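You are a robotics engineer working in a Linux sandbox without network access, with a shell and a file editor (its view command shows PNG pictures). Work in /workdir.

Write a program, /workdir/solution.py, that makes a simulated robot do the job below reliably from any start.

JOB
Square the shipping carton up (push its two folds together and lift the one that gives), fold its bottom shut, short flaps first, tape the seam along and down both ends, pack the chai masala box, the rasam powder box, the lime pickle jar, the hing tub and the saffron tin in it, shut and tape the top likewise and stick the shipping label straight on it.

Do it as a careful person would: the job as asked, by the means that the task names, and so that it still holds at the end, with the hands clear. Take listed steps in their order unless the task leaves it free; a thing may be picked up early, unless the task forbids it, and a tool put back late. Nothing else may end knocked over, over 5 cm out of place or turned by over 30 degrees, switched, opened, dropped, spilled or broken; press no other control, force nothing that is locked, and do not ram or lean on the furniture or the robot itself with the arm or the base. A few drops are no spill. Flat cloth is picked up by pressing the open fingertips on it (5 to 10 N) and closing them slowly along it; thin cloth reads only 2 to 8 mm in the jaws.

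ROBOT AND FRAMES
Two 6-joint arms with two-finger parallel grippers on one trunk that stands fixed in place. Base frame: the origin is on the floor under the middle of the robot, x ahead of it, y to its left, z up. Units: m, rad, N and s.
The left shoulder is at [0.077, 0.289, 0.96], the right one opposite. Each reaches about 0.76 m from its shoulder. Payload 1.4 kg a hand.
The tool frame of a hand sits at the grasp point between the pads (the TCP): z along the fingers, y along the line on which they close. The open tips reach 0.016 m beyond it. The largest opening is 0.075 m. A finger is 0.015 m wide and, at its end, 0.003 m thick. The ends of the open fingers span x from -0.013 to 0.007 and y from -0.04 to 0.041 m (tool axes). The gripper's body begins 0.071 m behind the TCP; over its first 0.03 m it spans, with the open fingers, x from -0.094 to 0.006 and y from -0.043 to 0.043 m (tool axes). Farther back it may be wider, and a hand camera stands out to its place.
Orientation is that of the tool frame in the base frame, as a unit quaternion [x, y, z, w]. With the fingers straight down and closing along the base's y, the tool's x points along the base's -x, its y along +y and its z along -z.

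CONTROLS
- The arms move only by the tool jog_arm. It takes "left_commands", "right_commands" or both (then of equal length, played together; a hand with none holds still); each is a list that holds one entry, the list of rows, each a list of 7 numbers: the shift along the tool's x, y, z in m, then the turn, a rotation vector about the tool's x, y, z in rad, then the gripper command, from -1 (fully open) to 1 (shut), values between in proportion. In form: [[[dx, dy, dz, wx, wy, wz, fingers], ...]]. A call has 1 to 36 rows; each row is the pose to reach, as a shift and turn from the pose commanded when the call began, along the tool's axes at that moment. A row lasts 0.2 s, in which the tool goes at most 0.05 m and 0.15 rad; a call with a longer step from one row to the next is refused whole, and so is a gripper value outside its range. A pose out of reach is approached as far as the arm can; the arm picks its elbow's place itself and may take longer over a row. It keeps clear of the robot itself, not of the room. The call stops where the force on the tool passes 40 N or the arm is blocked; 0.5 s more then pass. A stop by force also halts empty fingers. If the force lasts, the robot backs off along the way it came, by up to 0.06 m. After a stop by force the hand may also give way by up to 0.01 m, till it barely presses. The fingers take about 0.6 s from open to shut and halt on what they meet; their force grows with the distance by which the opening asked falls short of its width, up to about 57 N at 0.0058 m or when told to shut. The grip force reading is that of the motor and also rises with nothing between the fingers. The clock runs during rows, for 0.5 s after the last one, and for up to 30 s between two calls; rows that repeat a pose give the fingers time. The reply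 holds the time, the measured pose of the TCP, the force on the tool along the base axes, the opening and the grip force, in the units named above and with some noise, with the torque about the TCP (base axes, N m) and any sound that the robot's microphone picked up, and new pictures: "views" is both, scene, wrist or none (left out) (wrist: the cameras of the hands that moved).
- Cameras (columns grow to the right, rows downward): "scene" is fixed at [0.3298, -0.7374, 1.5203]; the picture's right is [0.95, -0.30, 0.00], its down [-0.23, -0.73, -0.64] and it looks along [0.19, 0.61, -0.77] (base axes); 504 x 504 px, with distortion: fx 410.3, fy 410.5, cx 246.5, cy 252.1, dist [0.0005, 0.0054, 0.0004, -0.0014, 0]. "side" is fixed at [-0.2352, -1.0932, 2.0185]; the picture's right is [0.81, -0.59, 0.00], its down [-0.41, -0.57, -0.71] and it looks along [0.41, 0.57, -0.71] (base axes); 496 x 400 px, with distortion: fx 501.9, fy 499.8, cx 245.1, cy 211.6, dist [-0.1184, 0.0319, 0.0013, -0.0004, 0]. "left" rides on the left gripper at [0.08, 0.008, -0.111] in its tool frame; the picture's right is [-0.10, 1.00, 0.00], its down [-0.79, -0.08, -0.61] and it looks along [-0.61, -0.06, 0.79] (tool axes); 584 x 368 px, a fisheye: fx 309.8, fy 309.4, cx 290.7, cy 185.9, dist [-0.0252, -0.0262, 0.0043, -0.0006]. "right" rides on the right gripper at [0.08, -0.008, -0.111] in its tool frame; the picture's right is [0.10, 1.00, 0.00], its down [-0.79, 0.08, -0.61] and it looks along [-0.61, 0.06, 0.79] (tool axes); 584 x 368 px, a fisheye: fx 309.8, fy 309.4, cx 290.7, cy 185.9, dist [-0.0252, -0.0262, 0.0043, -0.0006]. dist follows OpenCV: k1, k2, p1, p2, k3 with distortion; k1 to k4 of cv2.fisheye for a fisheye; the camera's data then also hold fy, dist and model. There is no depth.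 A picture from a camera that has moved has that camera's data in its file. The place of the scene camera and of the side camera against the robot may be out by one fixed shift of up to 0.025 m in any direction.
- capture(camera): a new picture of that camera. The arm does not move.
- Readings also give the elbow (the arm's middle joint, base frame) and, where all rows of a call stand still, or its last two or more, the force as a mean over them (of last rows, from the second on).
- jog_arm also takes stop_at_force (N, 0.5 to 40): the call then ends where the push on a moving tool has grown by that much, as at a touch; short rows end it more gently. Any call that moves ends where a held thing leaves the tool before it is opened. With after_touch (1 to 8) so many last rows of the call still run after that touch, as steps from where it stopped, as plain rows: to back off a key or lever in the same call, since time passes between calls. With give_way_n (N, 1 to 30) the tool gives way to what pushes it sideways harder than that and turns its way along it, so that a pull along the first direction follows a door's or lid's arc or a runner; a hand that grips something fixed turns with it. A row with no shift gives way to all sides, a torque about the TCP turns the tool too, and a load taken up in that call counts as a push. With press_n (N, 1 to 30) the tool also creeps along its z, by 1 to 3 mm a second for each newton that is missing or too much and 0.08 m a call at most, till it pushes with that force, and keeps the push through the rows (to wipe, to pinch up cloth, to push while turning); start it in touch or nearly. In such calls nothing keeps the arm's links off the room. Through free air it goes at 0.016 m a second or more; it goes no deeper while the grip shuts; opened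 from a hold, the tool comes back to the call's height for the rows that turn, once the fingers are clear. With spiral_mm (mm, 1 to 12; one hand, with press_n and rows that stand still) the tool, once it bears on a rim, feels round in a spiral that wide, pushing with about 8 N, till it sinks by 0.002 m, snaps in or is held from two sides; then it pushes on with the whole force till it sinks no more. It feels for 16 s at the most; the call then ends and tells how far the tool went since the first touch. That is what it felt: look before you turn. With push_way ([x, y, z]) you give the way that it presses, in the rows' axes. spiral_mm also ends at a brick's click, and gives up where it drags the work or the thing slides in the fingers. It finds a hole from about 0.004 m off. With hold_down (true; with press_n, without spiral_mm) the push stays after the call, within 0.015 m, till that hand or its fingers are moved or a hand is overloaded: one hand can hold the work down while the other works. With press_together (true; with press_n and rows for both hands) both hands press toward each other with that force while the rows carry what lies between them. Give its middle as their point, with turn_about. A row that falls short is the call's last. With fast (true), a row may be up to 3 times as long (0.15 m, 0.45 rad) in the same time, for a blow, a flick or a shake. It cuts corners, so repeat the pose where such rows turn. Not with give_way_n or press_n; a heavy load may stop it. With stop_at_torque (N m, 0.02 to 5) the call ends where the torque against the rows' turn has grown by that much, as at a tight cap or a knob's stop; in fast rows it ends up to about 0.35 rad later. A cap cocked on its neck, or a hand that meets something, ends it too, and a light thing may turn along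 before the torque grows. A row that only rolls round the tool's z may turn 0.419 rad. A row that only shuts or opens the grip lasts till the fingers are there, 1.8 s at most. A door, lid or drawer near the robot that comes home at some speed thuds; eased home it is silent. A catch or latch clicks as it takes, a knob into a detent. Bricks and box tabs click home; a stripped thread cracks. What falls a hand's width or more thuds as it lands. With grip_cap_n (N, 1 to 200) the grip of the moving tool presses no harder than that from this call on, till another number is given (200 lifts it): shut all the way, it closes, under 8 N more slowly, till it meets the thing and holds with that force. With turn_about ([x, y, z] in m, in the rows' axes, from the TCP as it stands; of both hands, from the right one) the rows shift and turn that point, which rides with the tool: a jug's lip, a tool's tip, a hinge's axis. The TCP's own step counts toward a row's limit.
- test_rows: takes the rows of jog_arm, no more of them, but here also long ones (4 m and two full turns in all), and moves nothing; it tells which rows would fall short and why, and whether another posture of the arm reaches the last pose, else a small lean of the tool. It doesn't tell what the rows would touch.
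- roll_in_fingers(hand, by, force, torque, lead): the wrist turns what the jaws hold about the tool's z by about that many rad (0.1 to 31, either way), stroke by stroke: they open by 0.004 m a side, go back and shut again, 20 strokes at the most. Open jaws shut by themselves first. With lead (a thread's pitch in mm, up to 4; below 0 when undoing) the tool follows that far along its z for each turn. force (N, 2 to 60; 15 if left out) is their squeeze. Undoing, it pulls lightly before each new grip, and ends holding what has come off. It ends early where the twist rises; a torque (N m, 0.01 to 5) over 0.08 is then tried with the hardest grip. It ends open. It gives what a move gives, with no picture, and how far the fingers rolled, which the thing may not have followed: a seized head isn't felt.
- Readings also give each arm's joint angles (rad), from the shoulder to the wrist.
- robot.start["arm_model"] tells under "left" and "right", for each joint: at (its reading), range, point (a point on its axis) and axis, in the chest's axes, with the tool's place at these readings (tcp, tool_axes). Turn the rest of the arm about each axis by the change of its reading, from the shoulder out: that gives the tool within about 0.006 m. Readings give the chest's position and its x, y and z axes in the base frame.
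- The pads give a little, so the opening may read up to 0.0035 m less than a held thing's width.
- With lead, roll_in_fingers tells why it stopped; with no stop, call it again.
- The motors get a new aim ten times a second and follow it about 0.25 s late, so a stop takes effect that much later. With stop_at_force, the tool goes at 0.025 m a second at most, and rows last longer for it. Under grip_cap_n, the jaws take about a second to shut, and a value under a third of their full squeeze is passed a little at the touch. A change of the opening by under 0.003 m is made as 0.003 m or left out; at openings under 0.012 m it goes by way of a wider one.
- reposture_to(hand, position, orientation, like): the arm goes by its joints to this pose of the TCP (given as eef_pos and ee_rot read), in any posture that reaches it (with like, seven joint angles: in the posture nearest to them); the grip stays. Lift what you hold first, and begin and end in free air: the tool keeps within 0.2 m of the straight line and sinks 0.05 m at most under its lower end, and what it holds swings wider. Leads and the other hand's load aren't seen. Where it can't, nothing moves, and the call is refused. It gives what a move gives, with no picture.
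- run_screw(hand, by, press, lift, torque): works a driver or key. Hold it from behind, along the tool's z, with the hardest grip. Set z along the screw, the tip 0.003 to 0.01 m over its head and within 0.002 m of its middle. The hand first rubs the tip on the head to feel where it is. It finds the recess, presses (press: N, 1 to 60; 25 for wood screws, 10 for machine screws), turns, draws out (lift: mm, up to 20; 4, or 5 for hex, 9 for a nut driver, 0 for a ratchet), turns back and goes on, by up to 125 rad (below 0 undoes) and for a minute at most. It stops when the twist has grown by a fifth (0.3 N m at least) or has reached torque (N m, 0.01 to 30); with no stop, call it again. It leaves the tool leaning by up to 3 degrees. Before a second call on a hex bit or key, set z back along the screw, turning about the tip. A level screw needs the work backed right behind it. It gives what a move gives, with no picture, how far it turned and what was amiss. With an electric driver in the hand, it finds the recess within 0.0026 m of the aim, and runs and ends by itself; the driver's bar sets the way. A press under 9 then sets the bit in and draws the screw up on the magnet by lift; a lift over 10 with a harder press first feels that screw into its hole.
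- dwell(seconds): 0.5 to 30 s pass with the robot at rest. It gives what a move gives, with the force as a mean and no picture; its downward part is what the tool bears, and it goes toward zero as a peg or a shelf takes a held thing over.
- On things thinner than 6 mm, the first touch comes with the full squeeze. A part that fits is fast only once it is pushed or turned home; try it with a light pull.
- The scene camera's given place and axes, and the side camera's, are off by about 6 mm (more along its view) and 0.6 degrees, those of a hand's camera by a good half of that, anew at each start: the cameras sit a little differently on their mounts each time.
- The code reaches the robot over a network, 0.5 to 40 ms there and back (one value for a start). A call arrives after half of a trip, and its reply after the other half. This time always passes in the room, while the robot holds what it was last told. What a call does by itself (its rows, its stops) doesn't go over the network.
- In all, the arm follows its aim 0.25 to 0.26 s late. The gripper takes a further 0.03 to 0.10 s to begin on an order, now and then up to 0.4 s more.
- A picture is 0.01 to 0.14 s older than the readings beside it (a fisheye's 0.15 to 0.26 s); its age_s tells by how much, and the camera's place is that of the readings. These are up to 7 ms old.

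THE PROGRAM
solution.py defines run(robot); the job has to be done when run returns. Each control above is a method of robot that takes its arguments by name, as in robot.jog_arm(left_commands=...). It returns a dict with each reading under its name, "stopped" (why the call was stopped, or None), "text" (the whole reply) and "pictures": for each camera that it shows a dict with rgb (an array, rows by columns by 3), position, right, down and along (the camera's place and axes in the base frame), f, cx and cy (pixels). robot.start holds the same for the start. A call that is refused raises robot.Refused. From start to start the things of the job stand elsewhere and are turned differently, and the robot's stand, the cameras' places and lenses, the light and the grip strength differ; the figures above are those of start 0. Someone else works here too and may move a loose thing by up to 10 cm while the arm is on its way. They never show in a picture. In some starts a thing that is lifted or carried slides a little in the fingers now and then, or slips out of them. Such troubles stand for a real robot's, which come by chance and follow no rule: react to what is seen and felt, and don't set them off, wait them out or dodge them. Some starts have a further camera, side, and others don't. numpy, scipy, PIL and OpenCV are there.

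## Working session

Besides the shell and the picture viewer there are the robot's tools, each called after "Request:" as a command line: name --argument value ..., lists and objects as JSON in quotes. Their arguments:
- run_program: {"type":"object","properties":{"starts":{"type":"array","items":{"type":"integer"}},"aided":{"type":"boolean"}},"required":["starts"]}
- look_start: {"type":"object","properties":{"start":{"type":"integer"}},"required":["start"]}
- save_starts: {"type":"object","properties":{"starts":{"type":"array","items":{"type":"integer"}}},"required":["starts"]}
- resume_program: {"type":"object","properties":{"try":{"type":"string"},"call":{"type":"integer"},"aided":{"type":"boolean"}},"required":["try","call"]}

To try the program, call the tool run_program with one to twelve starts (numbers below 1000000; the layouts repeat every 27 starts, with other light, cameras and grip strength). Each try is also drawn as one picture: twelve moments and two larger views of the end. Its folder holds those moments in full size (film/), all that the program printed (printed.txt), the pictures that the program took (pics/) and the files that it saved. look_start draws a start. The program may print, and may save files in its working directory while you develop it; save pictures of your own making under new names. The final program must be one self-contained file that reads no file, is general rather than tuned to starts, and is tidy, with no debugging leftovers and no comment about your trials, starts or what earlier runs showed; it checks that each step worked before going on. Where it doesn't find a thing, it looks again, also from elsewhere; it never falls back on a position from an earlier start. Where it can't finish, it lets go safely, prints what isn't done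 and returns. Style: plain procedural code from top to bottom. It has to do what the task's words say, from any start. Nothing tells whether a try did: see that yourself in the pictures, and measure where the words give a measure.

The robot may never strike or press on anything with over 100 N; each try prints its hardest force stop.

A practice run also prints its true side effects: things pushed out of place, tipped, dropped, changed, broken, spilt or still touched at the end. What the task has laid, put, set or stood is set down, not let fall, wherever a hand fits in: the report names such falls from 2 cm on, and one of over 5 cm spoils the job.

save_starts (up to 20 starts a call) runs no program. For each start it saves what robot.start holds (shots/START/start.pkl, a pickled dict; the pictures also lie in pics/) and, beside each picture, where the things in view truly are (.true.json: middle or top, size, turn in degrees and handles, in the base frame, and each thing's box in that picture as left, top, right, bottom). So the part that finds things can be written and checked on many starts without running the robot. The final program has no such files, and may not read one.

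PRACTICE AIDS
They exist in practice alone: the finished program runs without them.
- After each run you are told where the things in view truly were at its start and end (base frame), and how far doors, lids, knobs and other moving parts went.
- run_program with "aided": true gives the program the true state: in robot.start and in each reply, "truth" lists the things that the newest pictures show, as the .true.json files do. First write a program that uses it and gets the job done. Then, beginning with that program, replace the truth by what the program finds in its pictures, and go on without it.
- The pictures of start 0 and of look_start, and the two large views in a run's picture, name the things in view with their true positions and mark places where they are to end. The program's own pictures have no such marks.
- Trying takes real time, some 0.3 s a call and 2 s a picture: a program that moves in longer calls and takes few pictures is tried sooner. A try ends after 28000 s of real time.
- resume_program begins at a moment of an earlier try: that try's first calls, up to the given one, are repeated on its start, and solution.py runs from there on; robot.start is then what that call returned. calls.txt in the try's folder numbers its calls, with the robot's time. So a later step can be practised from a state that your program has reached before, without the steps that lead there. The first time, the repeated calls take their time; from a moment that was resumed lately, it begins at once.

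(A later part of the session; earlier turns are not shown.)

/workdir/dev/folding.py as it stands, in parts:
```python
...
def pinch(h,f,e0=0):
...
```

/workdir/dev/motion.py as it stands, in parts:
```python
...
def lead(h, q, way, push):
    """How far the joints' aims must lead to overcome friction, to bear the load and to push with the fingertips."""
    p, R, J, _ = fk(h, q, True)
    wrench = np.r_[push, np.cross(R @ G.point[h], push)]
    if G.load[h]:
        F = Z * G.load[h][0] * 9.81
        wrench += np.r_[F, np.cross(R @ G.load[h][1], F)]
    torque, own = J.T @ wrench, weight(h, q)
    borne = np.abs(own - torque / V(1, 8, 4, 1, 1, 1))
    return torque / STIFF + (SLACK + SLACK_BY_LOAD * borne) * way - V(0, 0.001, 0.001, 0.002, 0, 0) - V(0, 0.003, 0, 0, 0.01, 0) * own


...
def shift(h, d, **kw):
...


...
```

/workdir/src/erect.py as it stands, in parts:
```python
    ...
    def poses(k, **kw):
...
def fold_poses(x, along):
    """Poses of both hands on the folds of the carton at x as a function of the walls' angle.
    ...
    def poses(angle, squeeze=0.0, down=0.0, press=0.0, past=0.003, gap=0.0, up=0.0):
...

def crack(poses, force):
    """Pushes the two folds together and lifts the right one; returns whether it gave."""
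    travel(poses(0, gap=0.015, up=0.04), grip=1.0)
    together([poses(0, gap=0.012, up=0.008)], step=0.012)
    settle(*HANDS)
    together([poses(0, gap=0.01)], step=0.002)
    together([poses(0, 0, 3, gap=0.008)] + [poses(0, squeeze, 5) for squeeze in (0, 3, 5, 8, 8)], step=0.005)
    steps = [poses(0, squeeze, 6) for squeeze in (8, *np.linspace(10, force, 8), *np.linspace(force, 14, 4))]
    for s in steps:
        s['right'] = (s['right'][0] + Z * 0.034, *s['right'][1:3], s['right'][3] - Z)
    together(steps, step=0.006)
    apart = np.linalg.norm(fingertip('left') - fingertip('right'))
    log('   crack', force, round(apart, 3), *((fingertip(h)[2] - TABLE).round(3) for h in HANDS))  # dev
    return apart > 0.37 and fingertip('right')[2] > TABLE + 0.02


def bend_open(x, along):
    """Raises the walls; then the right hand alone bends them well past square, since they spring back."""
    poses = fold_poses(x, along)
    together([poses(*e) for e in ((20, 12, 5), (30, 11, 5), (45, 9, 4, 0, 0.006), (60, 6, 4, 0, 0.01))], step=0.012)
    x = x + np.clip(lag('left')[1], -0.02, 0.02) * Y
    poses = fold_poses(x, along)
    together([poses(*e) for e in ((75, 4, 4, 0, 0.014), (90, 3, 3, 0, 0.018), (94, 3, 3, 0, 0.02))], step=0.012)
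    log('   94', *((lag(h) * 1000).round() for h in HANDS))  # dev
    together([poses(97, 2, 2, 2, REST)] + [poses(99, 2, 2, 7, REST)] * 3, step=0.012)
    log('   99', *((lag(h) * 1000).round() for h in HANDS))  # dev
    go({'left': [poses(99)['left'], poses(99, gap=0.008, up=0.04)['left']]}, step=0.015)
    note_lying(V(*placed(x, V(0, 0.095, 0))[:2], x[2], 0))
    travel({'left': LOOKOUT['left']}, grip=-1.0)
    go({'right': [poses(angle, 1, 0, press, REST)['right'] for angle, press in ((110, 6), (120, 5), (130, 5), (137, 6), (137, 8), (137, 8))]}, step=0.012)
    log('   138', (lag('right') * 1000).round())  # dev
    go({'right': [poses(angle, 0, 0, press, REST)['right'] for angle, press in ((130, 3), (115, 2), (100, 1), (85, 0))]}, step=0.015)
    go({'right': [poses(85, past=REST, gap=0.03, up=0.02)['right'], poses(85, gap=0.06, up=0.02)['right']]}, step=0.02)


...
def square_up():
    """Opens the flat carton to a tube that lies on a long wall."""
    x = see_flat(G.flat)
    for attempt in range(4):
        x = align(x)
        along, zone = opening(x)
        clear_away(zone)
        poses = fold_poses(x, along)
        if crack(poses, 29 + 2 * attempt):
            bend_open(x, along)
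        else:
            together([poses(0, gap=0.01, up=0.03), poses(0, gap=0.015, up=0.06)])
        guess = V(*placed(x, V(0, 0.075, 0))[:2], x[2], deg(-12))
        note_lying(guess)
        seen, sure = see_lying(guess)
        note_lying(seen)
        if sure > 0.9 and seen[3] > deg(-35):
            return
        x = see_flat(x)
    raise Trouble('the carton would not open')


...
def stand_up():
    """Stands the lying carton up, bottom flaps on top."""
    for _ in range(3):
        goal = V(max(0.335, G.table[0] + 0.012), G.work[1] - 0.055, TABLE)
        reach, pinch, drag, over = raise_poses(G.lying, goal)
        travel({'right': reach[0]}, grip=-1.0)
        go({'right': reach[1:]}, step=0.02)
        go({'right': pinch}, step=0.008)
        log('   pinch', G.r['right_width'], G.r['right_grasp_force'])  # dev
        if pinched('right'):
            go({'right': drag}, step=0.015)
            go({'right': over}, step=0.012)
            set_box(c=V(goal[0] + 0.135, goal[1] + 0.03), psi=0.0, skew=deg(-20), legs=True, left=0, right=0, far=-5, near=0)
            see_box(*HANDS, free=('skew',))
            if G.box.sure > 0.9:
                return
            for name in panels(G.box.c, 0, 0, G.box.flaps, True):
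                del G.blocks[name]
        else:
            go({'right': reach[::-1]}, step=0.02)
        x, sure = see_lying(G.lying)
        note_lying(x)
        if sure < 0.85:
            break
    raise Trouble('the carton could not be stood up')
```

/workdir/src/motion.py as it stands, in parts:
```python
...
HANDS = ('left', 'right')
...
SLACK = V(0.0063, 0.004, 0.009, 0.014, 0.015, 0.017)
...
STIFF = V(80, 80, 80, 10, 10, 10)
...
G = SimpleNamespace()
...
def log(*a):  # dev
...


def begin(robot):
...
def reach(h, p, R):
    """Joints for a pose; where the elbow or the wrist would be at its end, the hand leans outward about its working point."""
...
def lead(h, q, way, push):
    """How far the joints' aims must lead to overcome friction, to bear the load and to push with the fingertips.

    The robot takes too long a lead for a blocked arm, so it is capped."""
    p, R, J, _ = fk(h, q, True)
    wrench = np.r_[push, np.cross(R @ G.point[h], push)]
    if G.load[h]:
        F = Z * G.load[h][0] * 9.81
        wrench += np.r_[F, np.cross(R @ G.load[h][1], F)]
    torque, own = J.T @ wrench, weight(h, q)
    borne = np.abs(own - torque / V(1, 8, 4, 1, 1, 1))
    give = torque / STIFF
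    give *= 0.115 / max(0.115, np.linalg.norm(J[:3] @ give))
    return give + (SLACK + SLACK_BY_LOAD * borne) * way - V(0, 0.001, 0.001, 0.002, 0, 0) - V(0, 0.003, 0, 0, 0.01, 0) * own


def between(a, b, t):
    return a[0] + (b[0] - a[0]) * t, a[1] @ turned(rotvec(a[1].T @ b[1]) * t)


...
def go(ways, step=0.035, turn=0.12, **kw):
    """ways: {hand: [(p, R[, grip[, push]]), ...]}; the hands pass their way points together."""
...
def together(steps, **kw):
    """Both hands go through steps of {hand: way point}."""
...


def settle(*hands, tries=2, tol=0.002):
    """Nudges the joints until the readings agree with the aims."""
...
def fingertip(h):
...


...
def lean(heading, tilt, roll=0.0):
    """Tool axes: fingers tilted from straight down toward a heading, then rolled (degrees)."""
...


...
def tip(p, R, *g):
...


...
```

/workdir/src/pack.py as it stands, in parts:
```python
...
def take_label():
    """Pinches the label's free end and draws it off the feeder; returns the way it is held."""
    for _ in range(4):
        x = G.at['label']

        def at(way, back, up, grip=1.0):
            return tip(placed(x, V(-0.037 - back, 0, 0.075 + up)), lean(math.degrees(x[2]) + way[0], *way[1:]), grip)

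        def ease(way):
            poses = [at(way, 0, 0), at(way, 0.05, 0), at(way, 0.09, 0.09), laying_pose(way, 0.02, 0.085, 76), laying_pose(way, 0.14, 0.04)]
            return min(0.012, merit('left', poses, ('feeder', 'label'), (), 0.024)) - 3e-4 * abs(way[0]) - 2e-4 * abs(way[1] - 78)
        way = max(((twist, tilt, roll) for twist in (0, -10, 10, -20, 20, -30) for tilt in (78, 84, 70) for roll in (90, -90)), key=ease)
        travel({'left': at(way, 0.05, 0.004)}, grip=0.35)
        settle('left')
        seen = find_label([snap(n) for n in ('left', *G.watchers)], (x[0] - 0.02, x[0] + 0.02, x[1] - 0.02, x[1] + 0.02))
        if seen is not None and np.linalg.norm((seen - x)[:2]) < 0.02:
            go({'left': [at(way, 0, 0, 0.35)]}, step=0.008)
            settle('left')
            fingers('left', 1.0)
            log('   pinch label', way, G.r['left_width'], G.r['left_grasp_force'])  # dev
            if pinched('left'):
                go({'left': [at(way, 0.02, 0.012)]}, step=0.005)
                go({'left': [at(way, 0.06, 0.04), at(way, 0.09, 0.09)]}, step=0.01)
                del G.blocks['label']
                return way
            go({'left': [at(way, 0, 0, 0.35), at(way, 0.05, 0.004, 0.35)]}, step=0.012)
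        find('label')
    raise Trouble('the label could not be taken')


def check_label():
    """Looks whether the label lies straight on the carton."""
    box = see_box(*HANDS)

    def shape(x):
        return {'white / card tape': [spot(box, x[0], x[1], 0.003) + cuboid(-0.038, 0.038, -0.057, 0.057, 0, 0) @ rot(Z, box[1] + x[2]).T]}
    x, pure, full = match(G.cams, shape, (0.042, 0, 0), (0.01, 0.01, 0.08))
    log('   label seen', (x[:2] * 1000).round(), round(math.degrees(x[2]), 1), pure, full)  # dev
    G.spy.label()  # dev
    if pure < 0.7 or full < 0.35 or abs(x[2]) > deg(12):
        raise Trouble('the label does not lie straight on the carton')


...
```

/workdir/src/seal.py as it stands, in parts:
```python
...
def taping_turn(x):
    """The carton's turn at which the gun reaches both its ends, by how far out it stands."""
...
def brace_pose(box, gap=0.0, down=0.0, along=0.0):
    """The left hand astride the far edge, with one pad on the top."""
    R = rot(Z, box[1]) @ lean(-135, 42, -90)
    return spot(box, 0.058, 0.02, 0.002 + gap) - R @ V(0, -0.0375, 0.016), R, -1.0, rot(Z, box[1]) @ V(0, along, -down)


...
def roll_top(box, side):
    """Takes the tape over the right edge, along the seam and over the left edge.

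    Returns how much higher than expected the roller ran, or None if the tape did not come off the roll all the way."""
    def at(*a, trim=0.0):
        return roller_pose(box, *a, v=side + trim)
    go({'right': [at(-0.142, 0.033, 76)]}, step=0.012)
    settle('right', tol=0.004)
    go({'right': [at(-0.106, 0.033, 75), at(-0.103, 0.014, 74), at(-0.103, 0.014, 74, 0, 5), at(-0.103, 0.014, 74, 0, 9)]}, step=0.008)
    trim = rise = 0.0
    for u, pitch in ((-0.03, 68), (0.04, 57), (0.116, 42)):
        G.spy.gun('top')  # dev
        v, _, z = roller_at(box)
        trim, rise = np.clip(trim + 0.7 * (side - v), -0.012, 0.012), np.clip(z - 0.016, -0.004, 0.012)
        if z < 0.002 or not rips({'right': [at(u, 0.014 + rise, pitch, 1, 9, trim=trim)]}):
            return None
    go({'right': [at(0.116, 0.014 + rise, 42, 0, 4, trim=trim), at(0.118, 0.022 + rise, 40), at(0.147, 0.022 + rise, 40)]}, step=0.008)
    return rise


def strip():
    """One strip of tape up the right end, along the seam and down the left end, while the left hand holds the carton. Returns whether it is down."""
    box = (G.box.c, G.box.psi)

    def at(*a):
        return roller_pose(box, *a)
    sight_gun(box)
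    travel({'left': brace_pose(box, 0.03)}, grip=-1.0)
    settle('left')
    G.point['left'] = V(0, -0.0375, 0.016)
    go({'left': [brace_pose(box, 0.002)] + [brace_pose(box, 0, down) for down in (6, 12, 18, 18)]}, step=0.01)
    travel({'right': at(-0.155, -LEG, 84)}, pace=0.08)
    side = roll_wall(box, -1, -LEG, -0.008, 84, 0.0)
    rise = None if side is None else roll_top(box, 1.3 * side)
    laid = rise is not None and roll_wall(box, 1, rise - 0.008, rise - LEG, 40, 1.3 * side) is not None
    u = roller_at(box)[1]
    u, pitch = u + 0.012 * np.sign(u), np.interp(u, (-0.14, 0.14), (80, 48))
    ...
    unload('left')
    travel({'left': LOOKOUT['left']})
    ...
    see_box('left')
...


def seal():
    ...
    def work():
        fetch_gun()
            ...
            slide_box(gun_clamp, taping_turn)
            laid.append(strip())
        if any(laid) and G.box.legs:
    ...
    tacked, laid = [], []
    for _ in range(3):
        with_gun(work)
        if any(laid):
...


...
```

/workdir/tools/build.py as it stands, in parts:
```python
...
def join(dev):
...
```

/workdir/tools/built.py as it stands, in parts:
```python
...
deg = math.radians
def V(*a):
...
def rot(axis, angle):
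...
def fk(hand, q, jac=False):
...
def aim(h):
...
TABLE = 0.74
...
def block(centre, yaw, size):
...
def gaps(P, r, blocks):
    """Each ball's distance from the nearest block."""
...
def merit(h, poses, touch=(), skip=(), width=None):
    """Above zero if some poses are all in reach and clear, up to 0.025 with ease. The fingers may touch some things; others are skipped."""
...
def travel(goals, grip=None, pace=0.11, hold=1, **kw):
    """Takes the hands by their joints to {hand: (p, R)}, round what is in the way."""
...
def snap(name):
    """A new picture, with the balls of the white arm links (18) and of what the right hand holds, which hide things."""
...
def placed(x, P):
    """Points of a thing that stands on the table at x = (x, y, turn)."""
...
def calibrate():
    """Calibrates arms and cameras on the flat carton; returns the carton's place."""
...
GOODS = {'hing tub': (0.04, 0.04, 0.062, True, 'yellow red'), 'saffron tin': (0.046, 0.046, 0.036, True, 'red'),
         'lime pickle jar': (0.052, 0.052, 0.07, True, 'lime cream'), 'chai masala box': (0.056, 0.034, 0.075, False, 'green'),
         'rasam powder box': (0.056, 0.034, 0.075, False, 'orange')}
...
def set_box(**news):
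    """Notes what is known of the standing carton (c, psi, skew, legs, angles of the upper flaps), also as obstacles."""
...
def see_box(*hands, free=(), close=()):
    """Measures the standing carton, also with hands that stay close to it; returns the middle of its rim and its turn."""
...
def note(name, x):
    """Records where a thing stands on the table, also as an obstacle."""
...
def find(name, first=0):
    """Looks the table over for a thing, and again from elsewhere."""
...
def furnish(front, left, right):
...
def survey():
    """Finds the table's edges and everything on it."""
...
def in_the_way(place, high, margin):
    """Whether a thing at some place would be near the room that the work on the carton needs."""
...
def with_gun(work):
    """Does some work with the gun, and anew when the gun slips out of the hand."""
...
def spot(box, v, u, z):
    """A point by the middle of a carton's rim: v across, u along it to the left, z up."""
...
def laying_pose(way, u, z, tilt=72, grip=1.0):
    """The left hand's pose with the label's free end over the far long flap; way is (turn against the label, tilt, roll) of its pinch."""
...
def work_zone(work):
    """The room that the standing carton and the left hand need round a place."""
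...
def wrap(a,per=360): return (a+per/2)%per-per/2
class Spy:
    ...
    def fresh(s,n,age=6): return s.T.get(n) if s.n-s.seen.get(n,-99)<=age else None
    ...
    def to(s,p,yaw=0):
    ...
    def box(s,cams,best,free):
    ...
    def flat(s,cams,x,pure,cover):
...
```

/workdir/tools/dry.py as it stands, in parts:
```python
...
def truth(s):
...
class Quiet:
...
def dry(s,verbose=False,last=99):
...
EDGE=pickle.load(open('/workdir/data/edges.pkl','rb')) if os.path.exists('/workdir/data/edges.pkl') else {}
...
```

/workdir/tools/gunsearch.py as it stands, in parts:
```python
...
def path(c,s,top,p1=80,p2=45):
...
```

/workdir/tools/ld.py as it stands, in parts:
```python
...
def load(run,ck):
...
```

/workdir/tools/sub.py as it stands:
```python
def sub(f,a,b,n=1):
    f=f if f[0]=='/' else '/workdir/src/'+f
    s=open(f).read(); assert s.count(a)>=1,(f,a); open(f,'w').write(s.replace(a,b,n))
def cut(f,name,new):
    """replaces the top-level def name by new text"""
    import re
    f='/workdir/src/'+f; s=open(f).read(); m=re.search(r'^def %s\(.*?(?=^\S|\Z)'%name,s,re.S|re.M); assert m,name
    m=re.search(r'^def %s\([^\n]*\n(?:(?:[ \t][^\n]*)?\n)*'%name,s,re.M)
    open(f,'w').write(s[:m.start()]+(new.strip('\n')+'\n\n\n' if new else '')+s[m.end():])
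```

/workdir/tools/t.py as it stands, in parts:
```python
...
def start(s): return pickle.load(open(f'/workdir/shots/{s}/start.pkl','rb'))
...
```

```bash
cd /workdir; python3 - <<'E'
import sys; sys.path.insert(0,'tools')
from sub import *
sub('motion.py','''to push with the fingertips.

    The robot takes too long a lead for a blocked arm, so it is capped."""''','''to push with the fingertips."""''')
sub('motion.py','''    give = torque / STIFF
    give *= 0.115 / max(0.115, np.linalg.norm(J[:3] @ give))
    return give + (SLACK''','''    return torque / STIFF + (SLACK''')
sub('motion.py','''def between(a, b, t):''','''def lasting(h, p, R, push):
    """A push, lessened where it needs so long a lead that the robot would in time take the arm for blocked."""
    J = fk(h, reach(h, p, R), True)[2]
    give = J.T @ np.r_[push, np.cross(R @ G.point[h], push)] / STIFF
    return push * 0.115 / max(0.115, np.linalg.norm(J[:3] @ give))


def between(a, b, t):''')
sub('seal.py','''    return spot(box, 0.058, 0.02, 0.002 + gap) - R @ V(0, -0.0375, 0.016), R, -1.0, rot(Z, box[1]) @ V(0, along, -down)''',
'''    p = spot(box, 0.058, 0.02, 0.002 + gap) - R @ V(0, -0.0375, 0.016)
    return p, R, -1.0, lasting('left', p, R, rot(Z, box[1]) @ V(0, along, -down))''')
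sub('seal.py','''    trim = rise = 0.0
''','''    trim, rise = -0.005, 0.0
''')
sub('seal.py','''def strip():
    """One strip of tape up the right end, along the seam and down the left end, while the left hand holds the carton. Returns whether it is down."""''',
'''def strip(shift):
    """One strip of tape up the right end, along the seam and down the left end, while the left hand holds the carton. Returns whether it is down.

    Pressed on the top, the gun yields away from the hand; the roller is aimed that much nearer, and by some shift."""''')
sub('seal.py','roll_top(box, 1.3 * side)','roll_top(box, 1.3 * side + shift - (0.008 if G.box.legs else 0.003))')
sub('seal.py','laid.append(strip())','laid.append(strip(shift))')
sub('seal.py','''    for _ in range(3):
        with_gun(work)''','''    for shift in (0.0, 0.006, -0.006, 0.0):
        with_gun(work)''')
cut('erect.py','crack','''
def crack(poses, force):
    """Pushes the two folds together and lifts the right one; returns whether it gave, else the carton is laid down again."""
    travel(poses(0, gap=0.015, up=0.04), grip=1.0)
    together([poses(0, gap=0.012, up=0.008)], step=0.012)
    settle(*HANDS)
    together([poses(0, gap=0.01)], step=0.002)
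    together([poses(0, 0, 3, gap=0.008)] + [poses(0, squeeze, 5) for squeeze in (0, 3, 5, 8, 8)], step=0.005)
    steps = [poses(0, squeeze, 6) for squeeze in (8, *np.linspace(10, force, 8), *np.linspace(force, 14, 4))]
    for s in steps:
        s['right'] = (s['right'][0] + Z * 0.034, *s['right'][1:3], s['right'][3] - Z)
    together(steps, step=0.006)
    steps = [poses(0, 8, 5)]
    for e in ((20, 12, 5), (30, 11, 5), (45, 9, 4, 0, 0.006), (60, 6, 4, 0, 0.01)):
        apart = np.linalg.norm(fingertip('left') - fingertip('right'))
        log('   crack', force, round(apart, 3), *((fingertip(h)[2] - TABLE).round(3) for h in HANDS))  # dev
        if apart < 0.37 or fingertip('right')[2] < TABLE + 0.02:
            break
        steps.append(poses(*e))
''')
s=open('src/erect.py').read()
a=s.index("    steps = [poses(0, 8, 5)]"); b=s.index("def bend_open")
s=s[:a]+'''    log('   crack', force, round(apart(), 3), *((fingertip(h)[2] - TABLE).round(3) for h in HANDS))  # dev
    if apart() > 0.37 and fingertip('right')[2] > TABLE + 0.02:
        steps = [poses(*e) for e in ((20, 12, 5), (30, 11, 5), (45, 9, 4, 0, 0.006), (60, 6, 4, 0, 0.01))]
        together(steps, step=0.012)
        log('   60', round(apart(), 3))  # dev
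        if apart() < 0.388:
            return True
        together(steps[-2::-1] + [poses(3, 8, 5), poses(0)], step=0.012)
    together([poses(0, gap=0.01, up=0.03), poses(0, gap=0.015, up=0.06)])
    return False


'''+s[b:]
s=s.replace('''laid down again."""
''','''laid down again."""
    def apart():
        return np.linalg.norm(fingertip('left') - fingertip('right'))
''')
s=s.replace('''    poses = fold_poses(x, along)
    together([poses(*e) for e in ((20, 12, 5), (30, 11, 5), (45, 9, 4, 0, 0.006), (60, 6, 4, 0, 0.01))], step=0.012)
    x = x +''','''    x = x +''')
s=s.replace('''        poses = fold_poses(x, along)
        if crack(poses, 29 + 2 * attempt):
            bend_open(x, along)
        else:
            together([poses(0, gap=0.01, up=0.03), poses(0, gap=0.015, up=0.06)])
''','''        if crack(fold_poses(x, along), 29 + 2 * attempt):
            bend_open(x, along)
''')
s=s.replace("if sure > 0.9 and seen[3] > deg(-35):","if sure > 0.9 and deg(-35) < seen[3] < deg(20):")
s=s.replace("""        go({'right': pinch}, step=0.008)
""","""        if not go({'right': pinch}, step=0.008):
            go({'right': pinch[-3:]}, step=0.008)
""")
open('src/erect.py','w').write(s)
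E
sed -n '/^def crack/,/^def bend_open/p' src/erect.py; python3 tools/build.py >/dev/null; cat > /tmp/lab.py <<'E'
import sys; sys.path.insert(0,'/workdir/tools')
import dry
from dry import *
for s in range(27):
    import io,contextlib
    with contextlib.redirect_stdout(io.StringIO()): dry(s,False,0) if False else None
    T=truth(s); st=pickle.load(open(f'/workdir/shots/{s}/start.pkl','rb')); G.__dict__.clear(); begin(SimpleNamespace(start=st)); G.spy=Quiet(); G.say=lambda *a:None
    e=EDGE.get(s,(.3,.4,-.76,.72)); furnish(*e[:3]); note('leaflet',V(e[3],-.22,0)); t=T['shipping label']; x=V(*t['centre'][:2],deg(wrap(t['yaw']+90))); note('label',x)
    nearer = [V(max(xx, G.table[0] + 0.105), y) for y in np.arange(-0.115, -0.176, -0.01) for xx in (0.428, 0.412)]
    def clear(zone, enough): return min(enough, gaps(zone[:, :3], zone[:, 3], [G.blocks['feeder'], G.blocks['label']]).min())
    c=max(nearer, key=lambda place: clear(work_zone(place), 0.008))
    set_box(c=c,psi=taping_turn(c[0])-deg(4),skew=0,legs=False,left=90,right=90,far=90,near=90)
    def at(way, back, up): return tip(placed(x, V(-0.037 - back, 0, 0.075 + up)), lean(math.degrees(x[2]) + way[0], *way[1:]))
    out=[]
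    for tilt in (78,70,62,54,46):
        def ease(way):
            a=merit('left',[at(way,0,0),at(way,.05,0),at(way,.09,.09)],('feeder','label'),(),.024); b=merit('left',[laying_pose(way,.02,.085,76),laying_pose(way,.037,.01),laying_pose(way,.14,.04)],(),list(G.blocks),.024)
            return min(.012,a,b)-3e-4*abs(way[0]),a,b
        w=max(((tw,tilt,r) for tw in (0,-10,10,-20,20,-30,30) for r in (90,-90)),key=lambda w:ease(w)[0]); k=ease(w)
        out.append(f'{tilt}: {w[0]:3d},{w[2]:3d} {k[1]*1e3:3.0f}/{k[2]*1e3:2.0f}')
    print(f'{s:2d}',x[:2].round(2),f'{math.degrees(x[2]):4.0f}',c.round(3),' | '.join(out))
E
python3 /tmp/lab.py
```

```text
def crack(poses, force):
    """Pushes the two folds together and lifts the right one; returns whether it gave, else the carton is laid down again."""
    def apart():
        return np.linalg.norm(fingertip('left') - fingertip('right'))
    travel(poses(0, gap=0.015, up=0.04), grip=1.0)
    together([poses(0, gap=0.012, up=0.008)], step=0.012)
    settle(*HANDS)
    together([poses(0, gap=0.01)], step=0.002)
    together([poses(0, 0, 3, gap=0.008)] + [poses(0, squeeze, 5) for squeeze in (0, 3, 5, 8, 8)], step=0.005)
    steps = [poses(0, squeeze, 6) for squeeze in (8, *np.linspace(10, force, 8), *np.linspace(force, 14, 4))]
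    for s in steps:
        s['right'] = (s['right'][0] + Z * 0.034, *s['right'][1:3], s['right'][3] - Z)
    together(steps, step=0.006)
    log('   crack', force, round(apart(), 3), *((fingertip(h)[2] - TABLE).round(3) for h in HANDS))  # dev
    if apart() > 0.37 and fingertip('right')[2] > TABLE + 0.02:
        steps = [poses(*e) for e in ((20, 12, 5), (30, 11, 5), (45, 9, 4, 0, 0.006), (60, 6, 4, 0, 0.01))]
        together(steps, step=0.012)
        log('   60', round(apart(), 3))  # dev
        if apart() < 0.388:
            return True
        together(steps[-2::-1] + [poses(3, 8, 5), poses(0)], step=0.012)
    together([poses(0, gap=0.01, up=0.03), poses(0, gap=0.015, up=0.06)])
    return False


def bend_open(x, along):
 0 [0.65 0.09]    0 [ 0.443 -0.115] 78: -20, 90  12/19 | 70: -20, 90  12/19 | 62:   0,-90  14/22 | 54:   0,-90  10/22 | 46:   0, 90  16/20
 1 [0.6  0.05]   -9 [ 0.428 -0.115] 78:   0,-90  -2/21 | 70: -30,-90  25/25 | 62:   0,-90  14/21 | 54:   0,-90  16/21 | 46:   0,-90  14/21
 2 [0.69 0.11]   25 [ 0.445 -0.115] 78: -30,-90 -11/25 | 70: -10,-90  -2/25 | 62:   0, 90  12/20 | 54:   0, 90  22/20 | 46: -10, 90  25/18
 3 [0.57 0.09]  -20 [ 0.428 -0.115] 78: -30,-90  14/25 | 70:   0, 90  12/16 | 62:   0, 90  17/16 | 54:   0, 90  18/16 | 46:   0, 90  23/16
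 4 [0.59 0.22]   25 [ 0.428 -0.115] 78:   0, 90  13/16 | 70:   0, 90  21/16 | 62:   0, 90  25/16 | 54:   0, 90  25/16 | 46:   0, 90  25/16
 5 [0.6  0.14]    0 [ 0.428 -0.115] 78:   0, 90   8/16 | 70:   0, 90  13/16 | 62:   0, 90  13/16 | 54:   0, 90  16/16 | 46:   0, 90  23/16
 6 [0.68 0.14]    2 [ 0.447 -0.115] 78:   0, 90  13/20 | 70:   0, 90  22/20 | 62:   0, 90  25/20 | 54:   0, 90  25/20 | 46:   0, 90  25/20
 7 [0.63 0.04]   26 [ 0.428 -0.115] 78: -10,-90  -1/25 | 70: -30,-90  -3/25 | 62: -30,-90  -1/25 | 54: -30,-90   2/25 | 46: -10, 90  -7/15
 8 [0.58 0.16]  -27 [ 0.428 -0.115] 78: -20,-90  24/25 | 70:   0,-90  20/21 | 62:   0, 90  23/16 | 54:   0, 90  21/16 | 46:   0, 90  20/16
 9 [0.62 0.09]   28 [ 0.428 -0.115] 78: -10,-90 -20/25 | 70: -20,-90  -3/25 | 62: -30,-90   9/25 | 54: -30,-90   4/25 | 46:   0, 90   4/16
10 [0.52 0.06]   12 [ 0.412 -0.145] 78:   0,-90 -10/25 | 70: -20,-90   6/25 | 62: -30,-90  18/25 | 54: -30,-90  15/25 | 46: -30,-90  13/25
11 [0.57 0.05]   21 [ 0.428 -0.115] 78: -10,-90 -20/25 | 70: -20,-90  -7/25 | 62: -20,-90  -6/25 | 54:   0, 90 -13/16 | 46:   0, 90  -8/16
12 [0.66 0.14]   15 [ 0.428 -0.115] 78: -20, 90  17/18 | 70: -10,-90  10/25 | 62:   0, 90  17/16 | 54:   0, 90  25/16 | 46:   0, 90  25/16
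13 [0.64 0.15]    8 [ 0.428 -0.115] 78: -10, 90  15/15 | 70:   0, 90  12/16 | 62:   0, 90  25/16 | 54:   0, 90  25/16 | 46:   0, 90  25/16
14 [0.69 0.14]  -20 [ 0.428 -0.115] 78:   0, 90  14/16 | 70:   0, 90  25/16 | 62:   0, 90  25/16 | 54:   0, 90  25/16 | 46:   0, 90  25/16
15 [0.71 0.06]    7 [ 0.428 -0.115] 78: -30,-90  15/25 | 70: -20,-90  11/25 | 62:   0, 90  16/16 | 54:   0, 90  25/16 | 46:   0, 90  25/16
16 [0.55 0.09]    0 [ 0.428 -0.115] 78: -10, 90  -2/15 | 70: -10,-90   7/25 | 62: -10,-90  18/25 | 54: -10,-90  16/25 | 46: -10,-90  14/25
17 [0.66 0.09]  -20 [ 0.428 -0.115] 78:   0,-90  11/21 | 70:   0, 90  25/16 | 62:   0, 90  25/16 | 54:   0, 90  25/16 | 46:   0, 90  25/16
18 [0.65 0.09]    0 [ 0.428 -0.115] 78: -20, 90  12/18 | 70: -20, 90  16/18 | 62:   0,-90  14/21 | 54:   0,-90  10/21 | 46:   0, 90  22/16
19 [0.7  0.08]   36 [ 0.428 -0.115] 78: -10,-90  -5/25 | 70: -20,-90  -3/25 | 62: -20, 90  12/18 | 54: -20, 90  10/18 | 46: -30, 90  25/ 6
20 [0.57 0.15]   11 [ 0.428 -0.115] 78: -10, 90   5/15 | 70: -10, 90  10/15 | 62: -10,-90  12/25 | 54: -10, 90   9/15 | 46: -10, 90  12/15
21 [0.65 0.14]   -3 [ 0.428 -0.115] 78:   0, 90  14/16 | 70:   0, 90  25/16 | 62:   0, 90  25/16 | 54:   0, 90  25/16 | 46:   0, 90  25/16
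22 [0.67 0.1 ]  -22 [ 0.428 -0.115] 78:   0,-90  15/21 | 70:   0, 90  25/16 | 62:   0, 90  25/16 | 54:   0, 90  25/16 | 46:   0, 90  25/16
23 [0.63 0.05]   -1 [ 0.428 -0.115] 78: -30,-90   4/25 | 70: -30,-90  11/25 | 62:   0,-90   9/21 | 54: -10,-90  19/25 | 46: -10,-90  17/25
24 [0.49 0.17]    4 [ 0.428 -0.115] 78:  10, 90  13/20 | 70:   0, 90  20/16 | 62:   0, 90  25/16 | 54:   0, 90  25/16 | 46:   0, 90  25/16
25 [ 0.7  -0.02]   19 [ 0.428 -0.115] 78:   0,-90  -2/21 | 70: -10,-90  -1/25 | 62: -30,-90  14/25 | 54: -30,-90  12/25 | 46: -30,-90   9/25
26 [0.68 0.09]  -19 [ 0.428 -0.115] 78:   0, 90  16/16 | 70:   0, 90  25/16 | 62:   0, 90  25/16 | 54:   0, 90  25/16 | 46:   0, 90  25/16
```

```bash
cd /workdir; python3 - <<'E'
s=open('/tmp/lab.py').read()
a=s.index("    for tilt in (78")
s=s[:a]+'''    for tw in (-15,-30,-45,-60,-75):
        def ease(way):
            a=merit('left',[at(way,0.004,0),at(way,.05,0),at(way,.09,.09)],('feeder','label'),(),.024); b=merit('left',[laying_pose(way,.02,.085,76),laying_pose(way,.037,.01),laying_pose(way,.14,.04)],(),list(G.blocks),.024)
            return min(.012,a,b)-2e-4*abs(way[1]-78),a,b
        w=max(((tw,tilt,r) for tilt in (78,70,62) for r in (90,-90)),key=lambda w:ease(w)[0]); k=ease(w)
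        out.append(f'{tw}: {w[1]:3d},{w[2]:3d} {k[1]*1e3:3.0f}/{k[2]*1e3:2.0f}')
    print(f'{s:2d}',x[:2].round(2),f'{math.degrees(x[2]):4.0f}',' | '.join(out))
'''
open('/tmp/lab2.py','w').write(s)
E
python3 /tmp/lab2.py; ls runs/101_start1/pics | tail -60 | grep png | tr '\n' ' '
```

```text
 0 [0.65 0.09]    0 -15:  62,-90  16/25 | -30:  78,-90  14/25 | -45:  78,-90  25/25 | -60:  78,-90  25/15 | -75:  78, 90  -5/-60
 1 [0.6  0.05]   -9 -15:  62,-90  14/25 | -30:  70,-90  25/25 | -45:  78,-90  23/24 | -60:  78,-90  25/14 | -75:  78, 90 -19/-51
 2 [0.69 0.11]   25 -15:  62, 90  11/19 | -30:  62,-90  19/25 | -45:  70,-90  13/25 | -60:  78,-90  25/15 | -75:  78, 90  22/-62
 3 [0.57 0.09]  -20 -15:  70,-90  20/25 | -30:  78,-90  14/25 | -45:  78,-90  25/24 | -60:  78,-90  12/14 | -75:  78,-90 -17/-70
 4 [0.59 0.22]   25 -15:  78, 90  11/16 | -30:  62,-90  25/25 | -45:  70,-90  14/24 | -60:  70,-90  25/14 | -75:  78, 90   1/-51
 5 [0.6  0.14]    0 -15:  70, 90  18/16 | -30:  70,-90  22/25 | -45:  78,-90  15/24 | -60:  78,-90  25/14 | -75:  78, 90 -19/-51
 6 [0.68 0.14]    2 -15:  78, 90  15/19 | -30:  78,-90  19/25 | -45:  78,-90  25/25 | -60:  78,-90  25/15 | -75:  78, 90 -11/-63
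 7 [0.63 0.04]   26 -15:  70,-90  -7/25 | -30:  62,-90  -1/25 | -45:  62,-90  14/24 | -60:  62,-90  14/14 | -75:  78, 90 -10/-51
 8 [0.58 0.16]  -27 -15:  78,-90  16/25 | -30:  78,-90  22/25 | -45:  70,-90  21/24 | -60:  62,-90  11/14 | -75:  70, 90 -36/-51
 9 [0.62 0.09]   28 -15:  70,-90  -5/25 | -30:  62,-90   9/25 | -45:  62,-90  14/24 | -60:  62,-90  18/14 | -75:  78, 90  10/-51
10 [0.52 0.06]   12 -15:  70,-90  -2/25 | -30:  62,-90  18/25 | -45:  62,-90  25/25 | -60:  70,-90  20/14 | -75:  78, 90  -9/-53
11 [0.57 0.05]   21 -15:  70,-90  -5/25 | -30:  70,-90 -10/25 | -45:  62,-90  10/24 | -60:  70,-90  21/14 | -75:  78, 90   0/-51
12 [0.66 0.14]   15 -15:  78, 90  11/16 | -30:  70,-90  25/25 | -45:  78,-90  15/24 | -60:  78,-90  25/14 | -75:  78, 90  11/-51
13 [0.64 0.15]    8 -15:  78, 90  10/16 | -30:  70,-90  25/25 | -45:  78,-90  17/24 | -60:  78,-90  25/14 | -75:  78, 90   0/-51
14 [0.69 0.14]  -20 -15:  78, 90  16/16 | -30:  78,-90  25/25 | -45:  78,-90  22/24 | -60:  78,-90 -35/14 | -75:  70, 90 -61/-51
15 [0.71 0.06]    7 -15:  62, 90  24/16 | -30:  78,-90  15/25 | -45:  78,-90  25/24 | -60:  78,-90  25/14 | -75:  78, 90   9/-51
16 [0.55 0.09]    0 -15:  62,-90  25/25 | -30:  62,-90  25/25 | -45:  70,-90  24/24 | -60:  78,-90  20/14 | -75:  78, 90  -3/-51
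17 [0.66 0.09]  -20 -15:  78,-90  20/25 | -30:  78,-90  25/25 | -45:  78,-90  25/24 | -60:  78,-90  12/14 | -75:  78, 90 -68/-51
18 [0.65 0.09]    0 -15:  78, 90  10/16 | -30:  78,-90  14/25 | -45:  78,-90  25/24 | -60:  78,-90  25/14 | -75:  78, 90  -5/-51
19 [0.7  0.08]   36 -15:  62, 90  12/16 | -30:  62, 90  10/ 6 | -45:  62,-90  18/24 | -60:  70,-90  14/14 | -75:  78, 90  25/-51
20 [0.57 0.15]   11 -15:  70, 90  21/16 | -30:  62,-90  25/25 | -45:  70,-90  18/24 | -60:  78,-90  12/14 | -75:  78, 90   5/-51
21 [0.65 0.14]   -3 -15:  70, 90  25/16 | -30:  78,-90  15/25 | -45:  78,-90  25/24 | -60:  78,-90  25/14 | -75:  78, 90 -33/-51
22 [0.67 0.1 ]  -22 -15:  78, 90  12/16 | -30:  78,-90  25/25 | -45:  78,-90  24/24 | -60:  78,-90 -18/14 | -75:  78, 90 -49/-51
23 [0.63 0.05]   -1 -15:  62,-90  14/25 | -30:  62,-90  22/25 | -45:  78,-90  21/24 | -60:  78,-90  25/14 | -75:  78, 90   0/-51
24 [0.49 0.17]    4 -15:  62, 90  14/16 | -30:  62,-90   5/25 | -45:  62,-90  15/24 | -60:  70,-90  24/14 | -75:  78, 90 -18/-51
25 [ 0.7  -0.02]   19 -15:  62,-90  -2/25 | -30:  62,-90  14/25 | -45:  62,-90  14/24 | -60:  62,-90  14/14 | -75:  78, 90  22/-51
26 [0.68 0.09]  -19 -15:  78, 90  15/16 | -30:  78,-90  25/25 | -45:  78,-90  25/24 | -60:  78,-90  -7/14 | -75:  78, 90 -78/-51
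```

```bash
cd /workdir; RUN=101_start1 tools/m.py 2 '828_left' '818_left' '853_left' '855_scene:130,60,430,300:2' 2>&1 | tail -3; python3 - <<'E'
import json,glob
for f in glob.glob('/workdir/shots/1/pics/*scene.true.json'):
    for t in json.load(open(f))['things']:
        if 'label' in t['name'] or 'feed' in t['name']: print(t)
E
```

```text
4 (848, 1184, 3)
{'name': 'shipping label', 'centre': [0.598, 0.054, 0.815], 'size': [0.076, 0.114, 0.0], 'yaw': -99.0, 'tilt': 0, 'foot_top_z': [0.814, 0.816], 'box': [172, 129, 243, 170]}
{'name': 'label feeder', 'centre': [0.623, 0.05, 0.777], 'size': [0.12, 0.118, 0.075], 'yaw': -99.0, 'tilt': 0, 'foot_top_z': [0.74, 0.815], 'box': [181, 120, 261, 199]}
```

View /workdir/v/a.png

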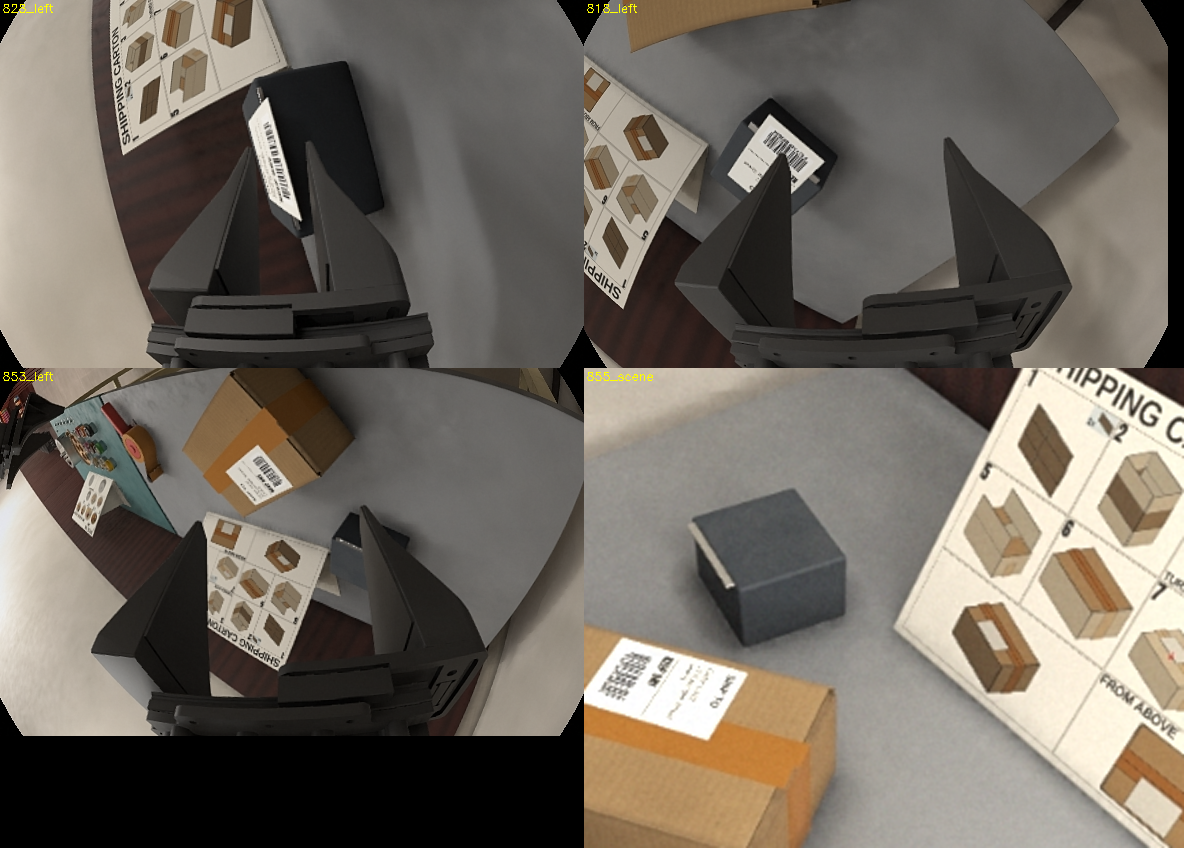

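```bash
cd /workdir; python3 - <<'E'
import sys; sys.path.insert(0,'tools')
from sub import *
sub('pack.py','''            return tip(placed(x, V(-0.037 - back, 0, 0.075 + up))''','''            return tip(placed(x, V(-0.037 - 0.008 * abs(math.sin(deg(way[0]))) - back, 0, 0.075 + up))''')
sub('pack.py','''- 3e-4 * abs(way[0]) - 2e-4 * abs(way[1] - 78)''','''- 1.2e-4 * abs(way[0]) - 4e-4 * abs(way[1] - 78)''')
sub('pack.py','''for twist in (0, -10, 10, -20, 20, -30) for tilt in (78, 84, 70) for roll in (90, -90)), key=ease)''','''for twist in (0, -15, -30, -45, -55) for tilt in (78, 70, 62) for roll in (90, -90)), key=ease)
        way = vars(G).get('forced', way)  # dev''')
sub('pack.py','''    box = see_box(*HANDS)
    find('label')
    way = take_label()
''','''    see_box(*HANDS)
    find('label')
    way = take_label()
    box = see_box('right')
''')
E
cat tools/build.py; cat > exp/a.py <<'E'
def exp():
    G.flat = calibrate()
    G.blocks['carton'] = block((*G.flat[:2], TABLE + 0.007), G.flat[2], (0.272, 0.41, 0.014))
    survey()
    x=G.at['label']; hd=math.degrees(x[2])
    set_box(c=V(.428,-.115),psi=deg(42),skew=0,legs=False,left=90,right=90,far=90,near=90)
    G.forced=(-45,62,-90) if x[0]>.68 else (-55,70,-90) if x[0]<.59 else (-45,70,-90) if x[1]>.07 else (-55,62,-90)
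    G.needed=np.array([(*placed(x,V(-a,a*k,0.06)),.07) for a in (.08,.14,.2) for k in (.3,1,1.6)])
    for n in GOODS:
        if in_the_way(G.at[n],GOODS[n][2],0.0): log('near',n)
    way=take_label()
    def show(tag):
        for n in ('left',*G.watchers): snap(n)
        t=G.spy.fresh('shipping label'); p,y=G.spy.to(t['centre'],t['yaw']); R=aim('left')[1]; hd=math.degrees(math.atan2(R[1,2],R[0,2]))-way[0]
        log(tag,way,'label from tip',((p-fingertip('left'))@rot(Z,deg(hd))*1e3).round(),'turn',round(wrap(y+90-hd,180),1),'tilt',t['tilt'],t.get('foot_top_z'),G.r['left_width'])
    show('off')
    G.held['left'] = np.array([(0, 0.05 * np.sign(way[2]), 0.09, 0.04)])
    travel({'left': laying_pose(way,0.05,0.1,76)}); show('over')
E
python3 tools/build.py "last=-1,exp=exp" exp/a.py
```

```text
#!/usr/bin/env python
"""build.py final | build.py 'devrun args'  -> solution.py ; always writes tools/built.py (dev, importable)"""
import sys,re
ORDER='geo motion space vision calib things carton scene handling erect fold seal pack job'.split()
def join(dev):
    imports,body=[],[]
    for m in ORDER+['harness']*dev:
        out=[]
        for l in open(f'/workdir/src/{m}.py').read().split('\n'):
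            if re.match(r'from (%s) import \*'%'|'.join(ORDER),l): continue
            if re.match(r'(import|from) \S+',l): imports.append(l); continue
            if l.rstrip().endswith('# dev') and not dev: continue
            out.append(l)
        body.append('\n'.join(out).strip('\n'))
    std=sorted({l for l in imports if re.match(r'(import|from) (math|re|types|itertools|pickle)',l)},key=lambda l:(l[0]=='f',l)); rest=sorted(set(imports)-set(std),key=lambda l:(l[0]=='f',l))
    head=open('/workdir/src/head.txt').read()
    return re.sub(r'\n{4,}','\n\n\n',head+'\n'.join(std)+'\n\n'+'\n'.join(rest)+'\n\n'+'\n\n\n'.join(body)+'\n')
open('/workdir/tools/built.py','w').write(join(True))
if len(sys.argv)>1:
    open('/workdir/solution.py','w').write(join(False) if sys.argv[1]=='final' else join(True)+(open(sys.argv[2]).read() if len(sys.argv)>2 else '')+f'\ndef run(robot):\n    devrun(robot,{sys.argv[1]})\n')
```

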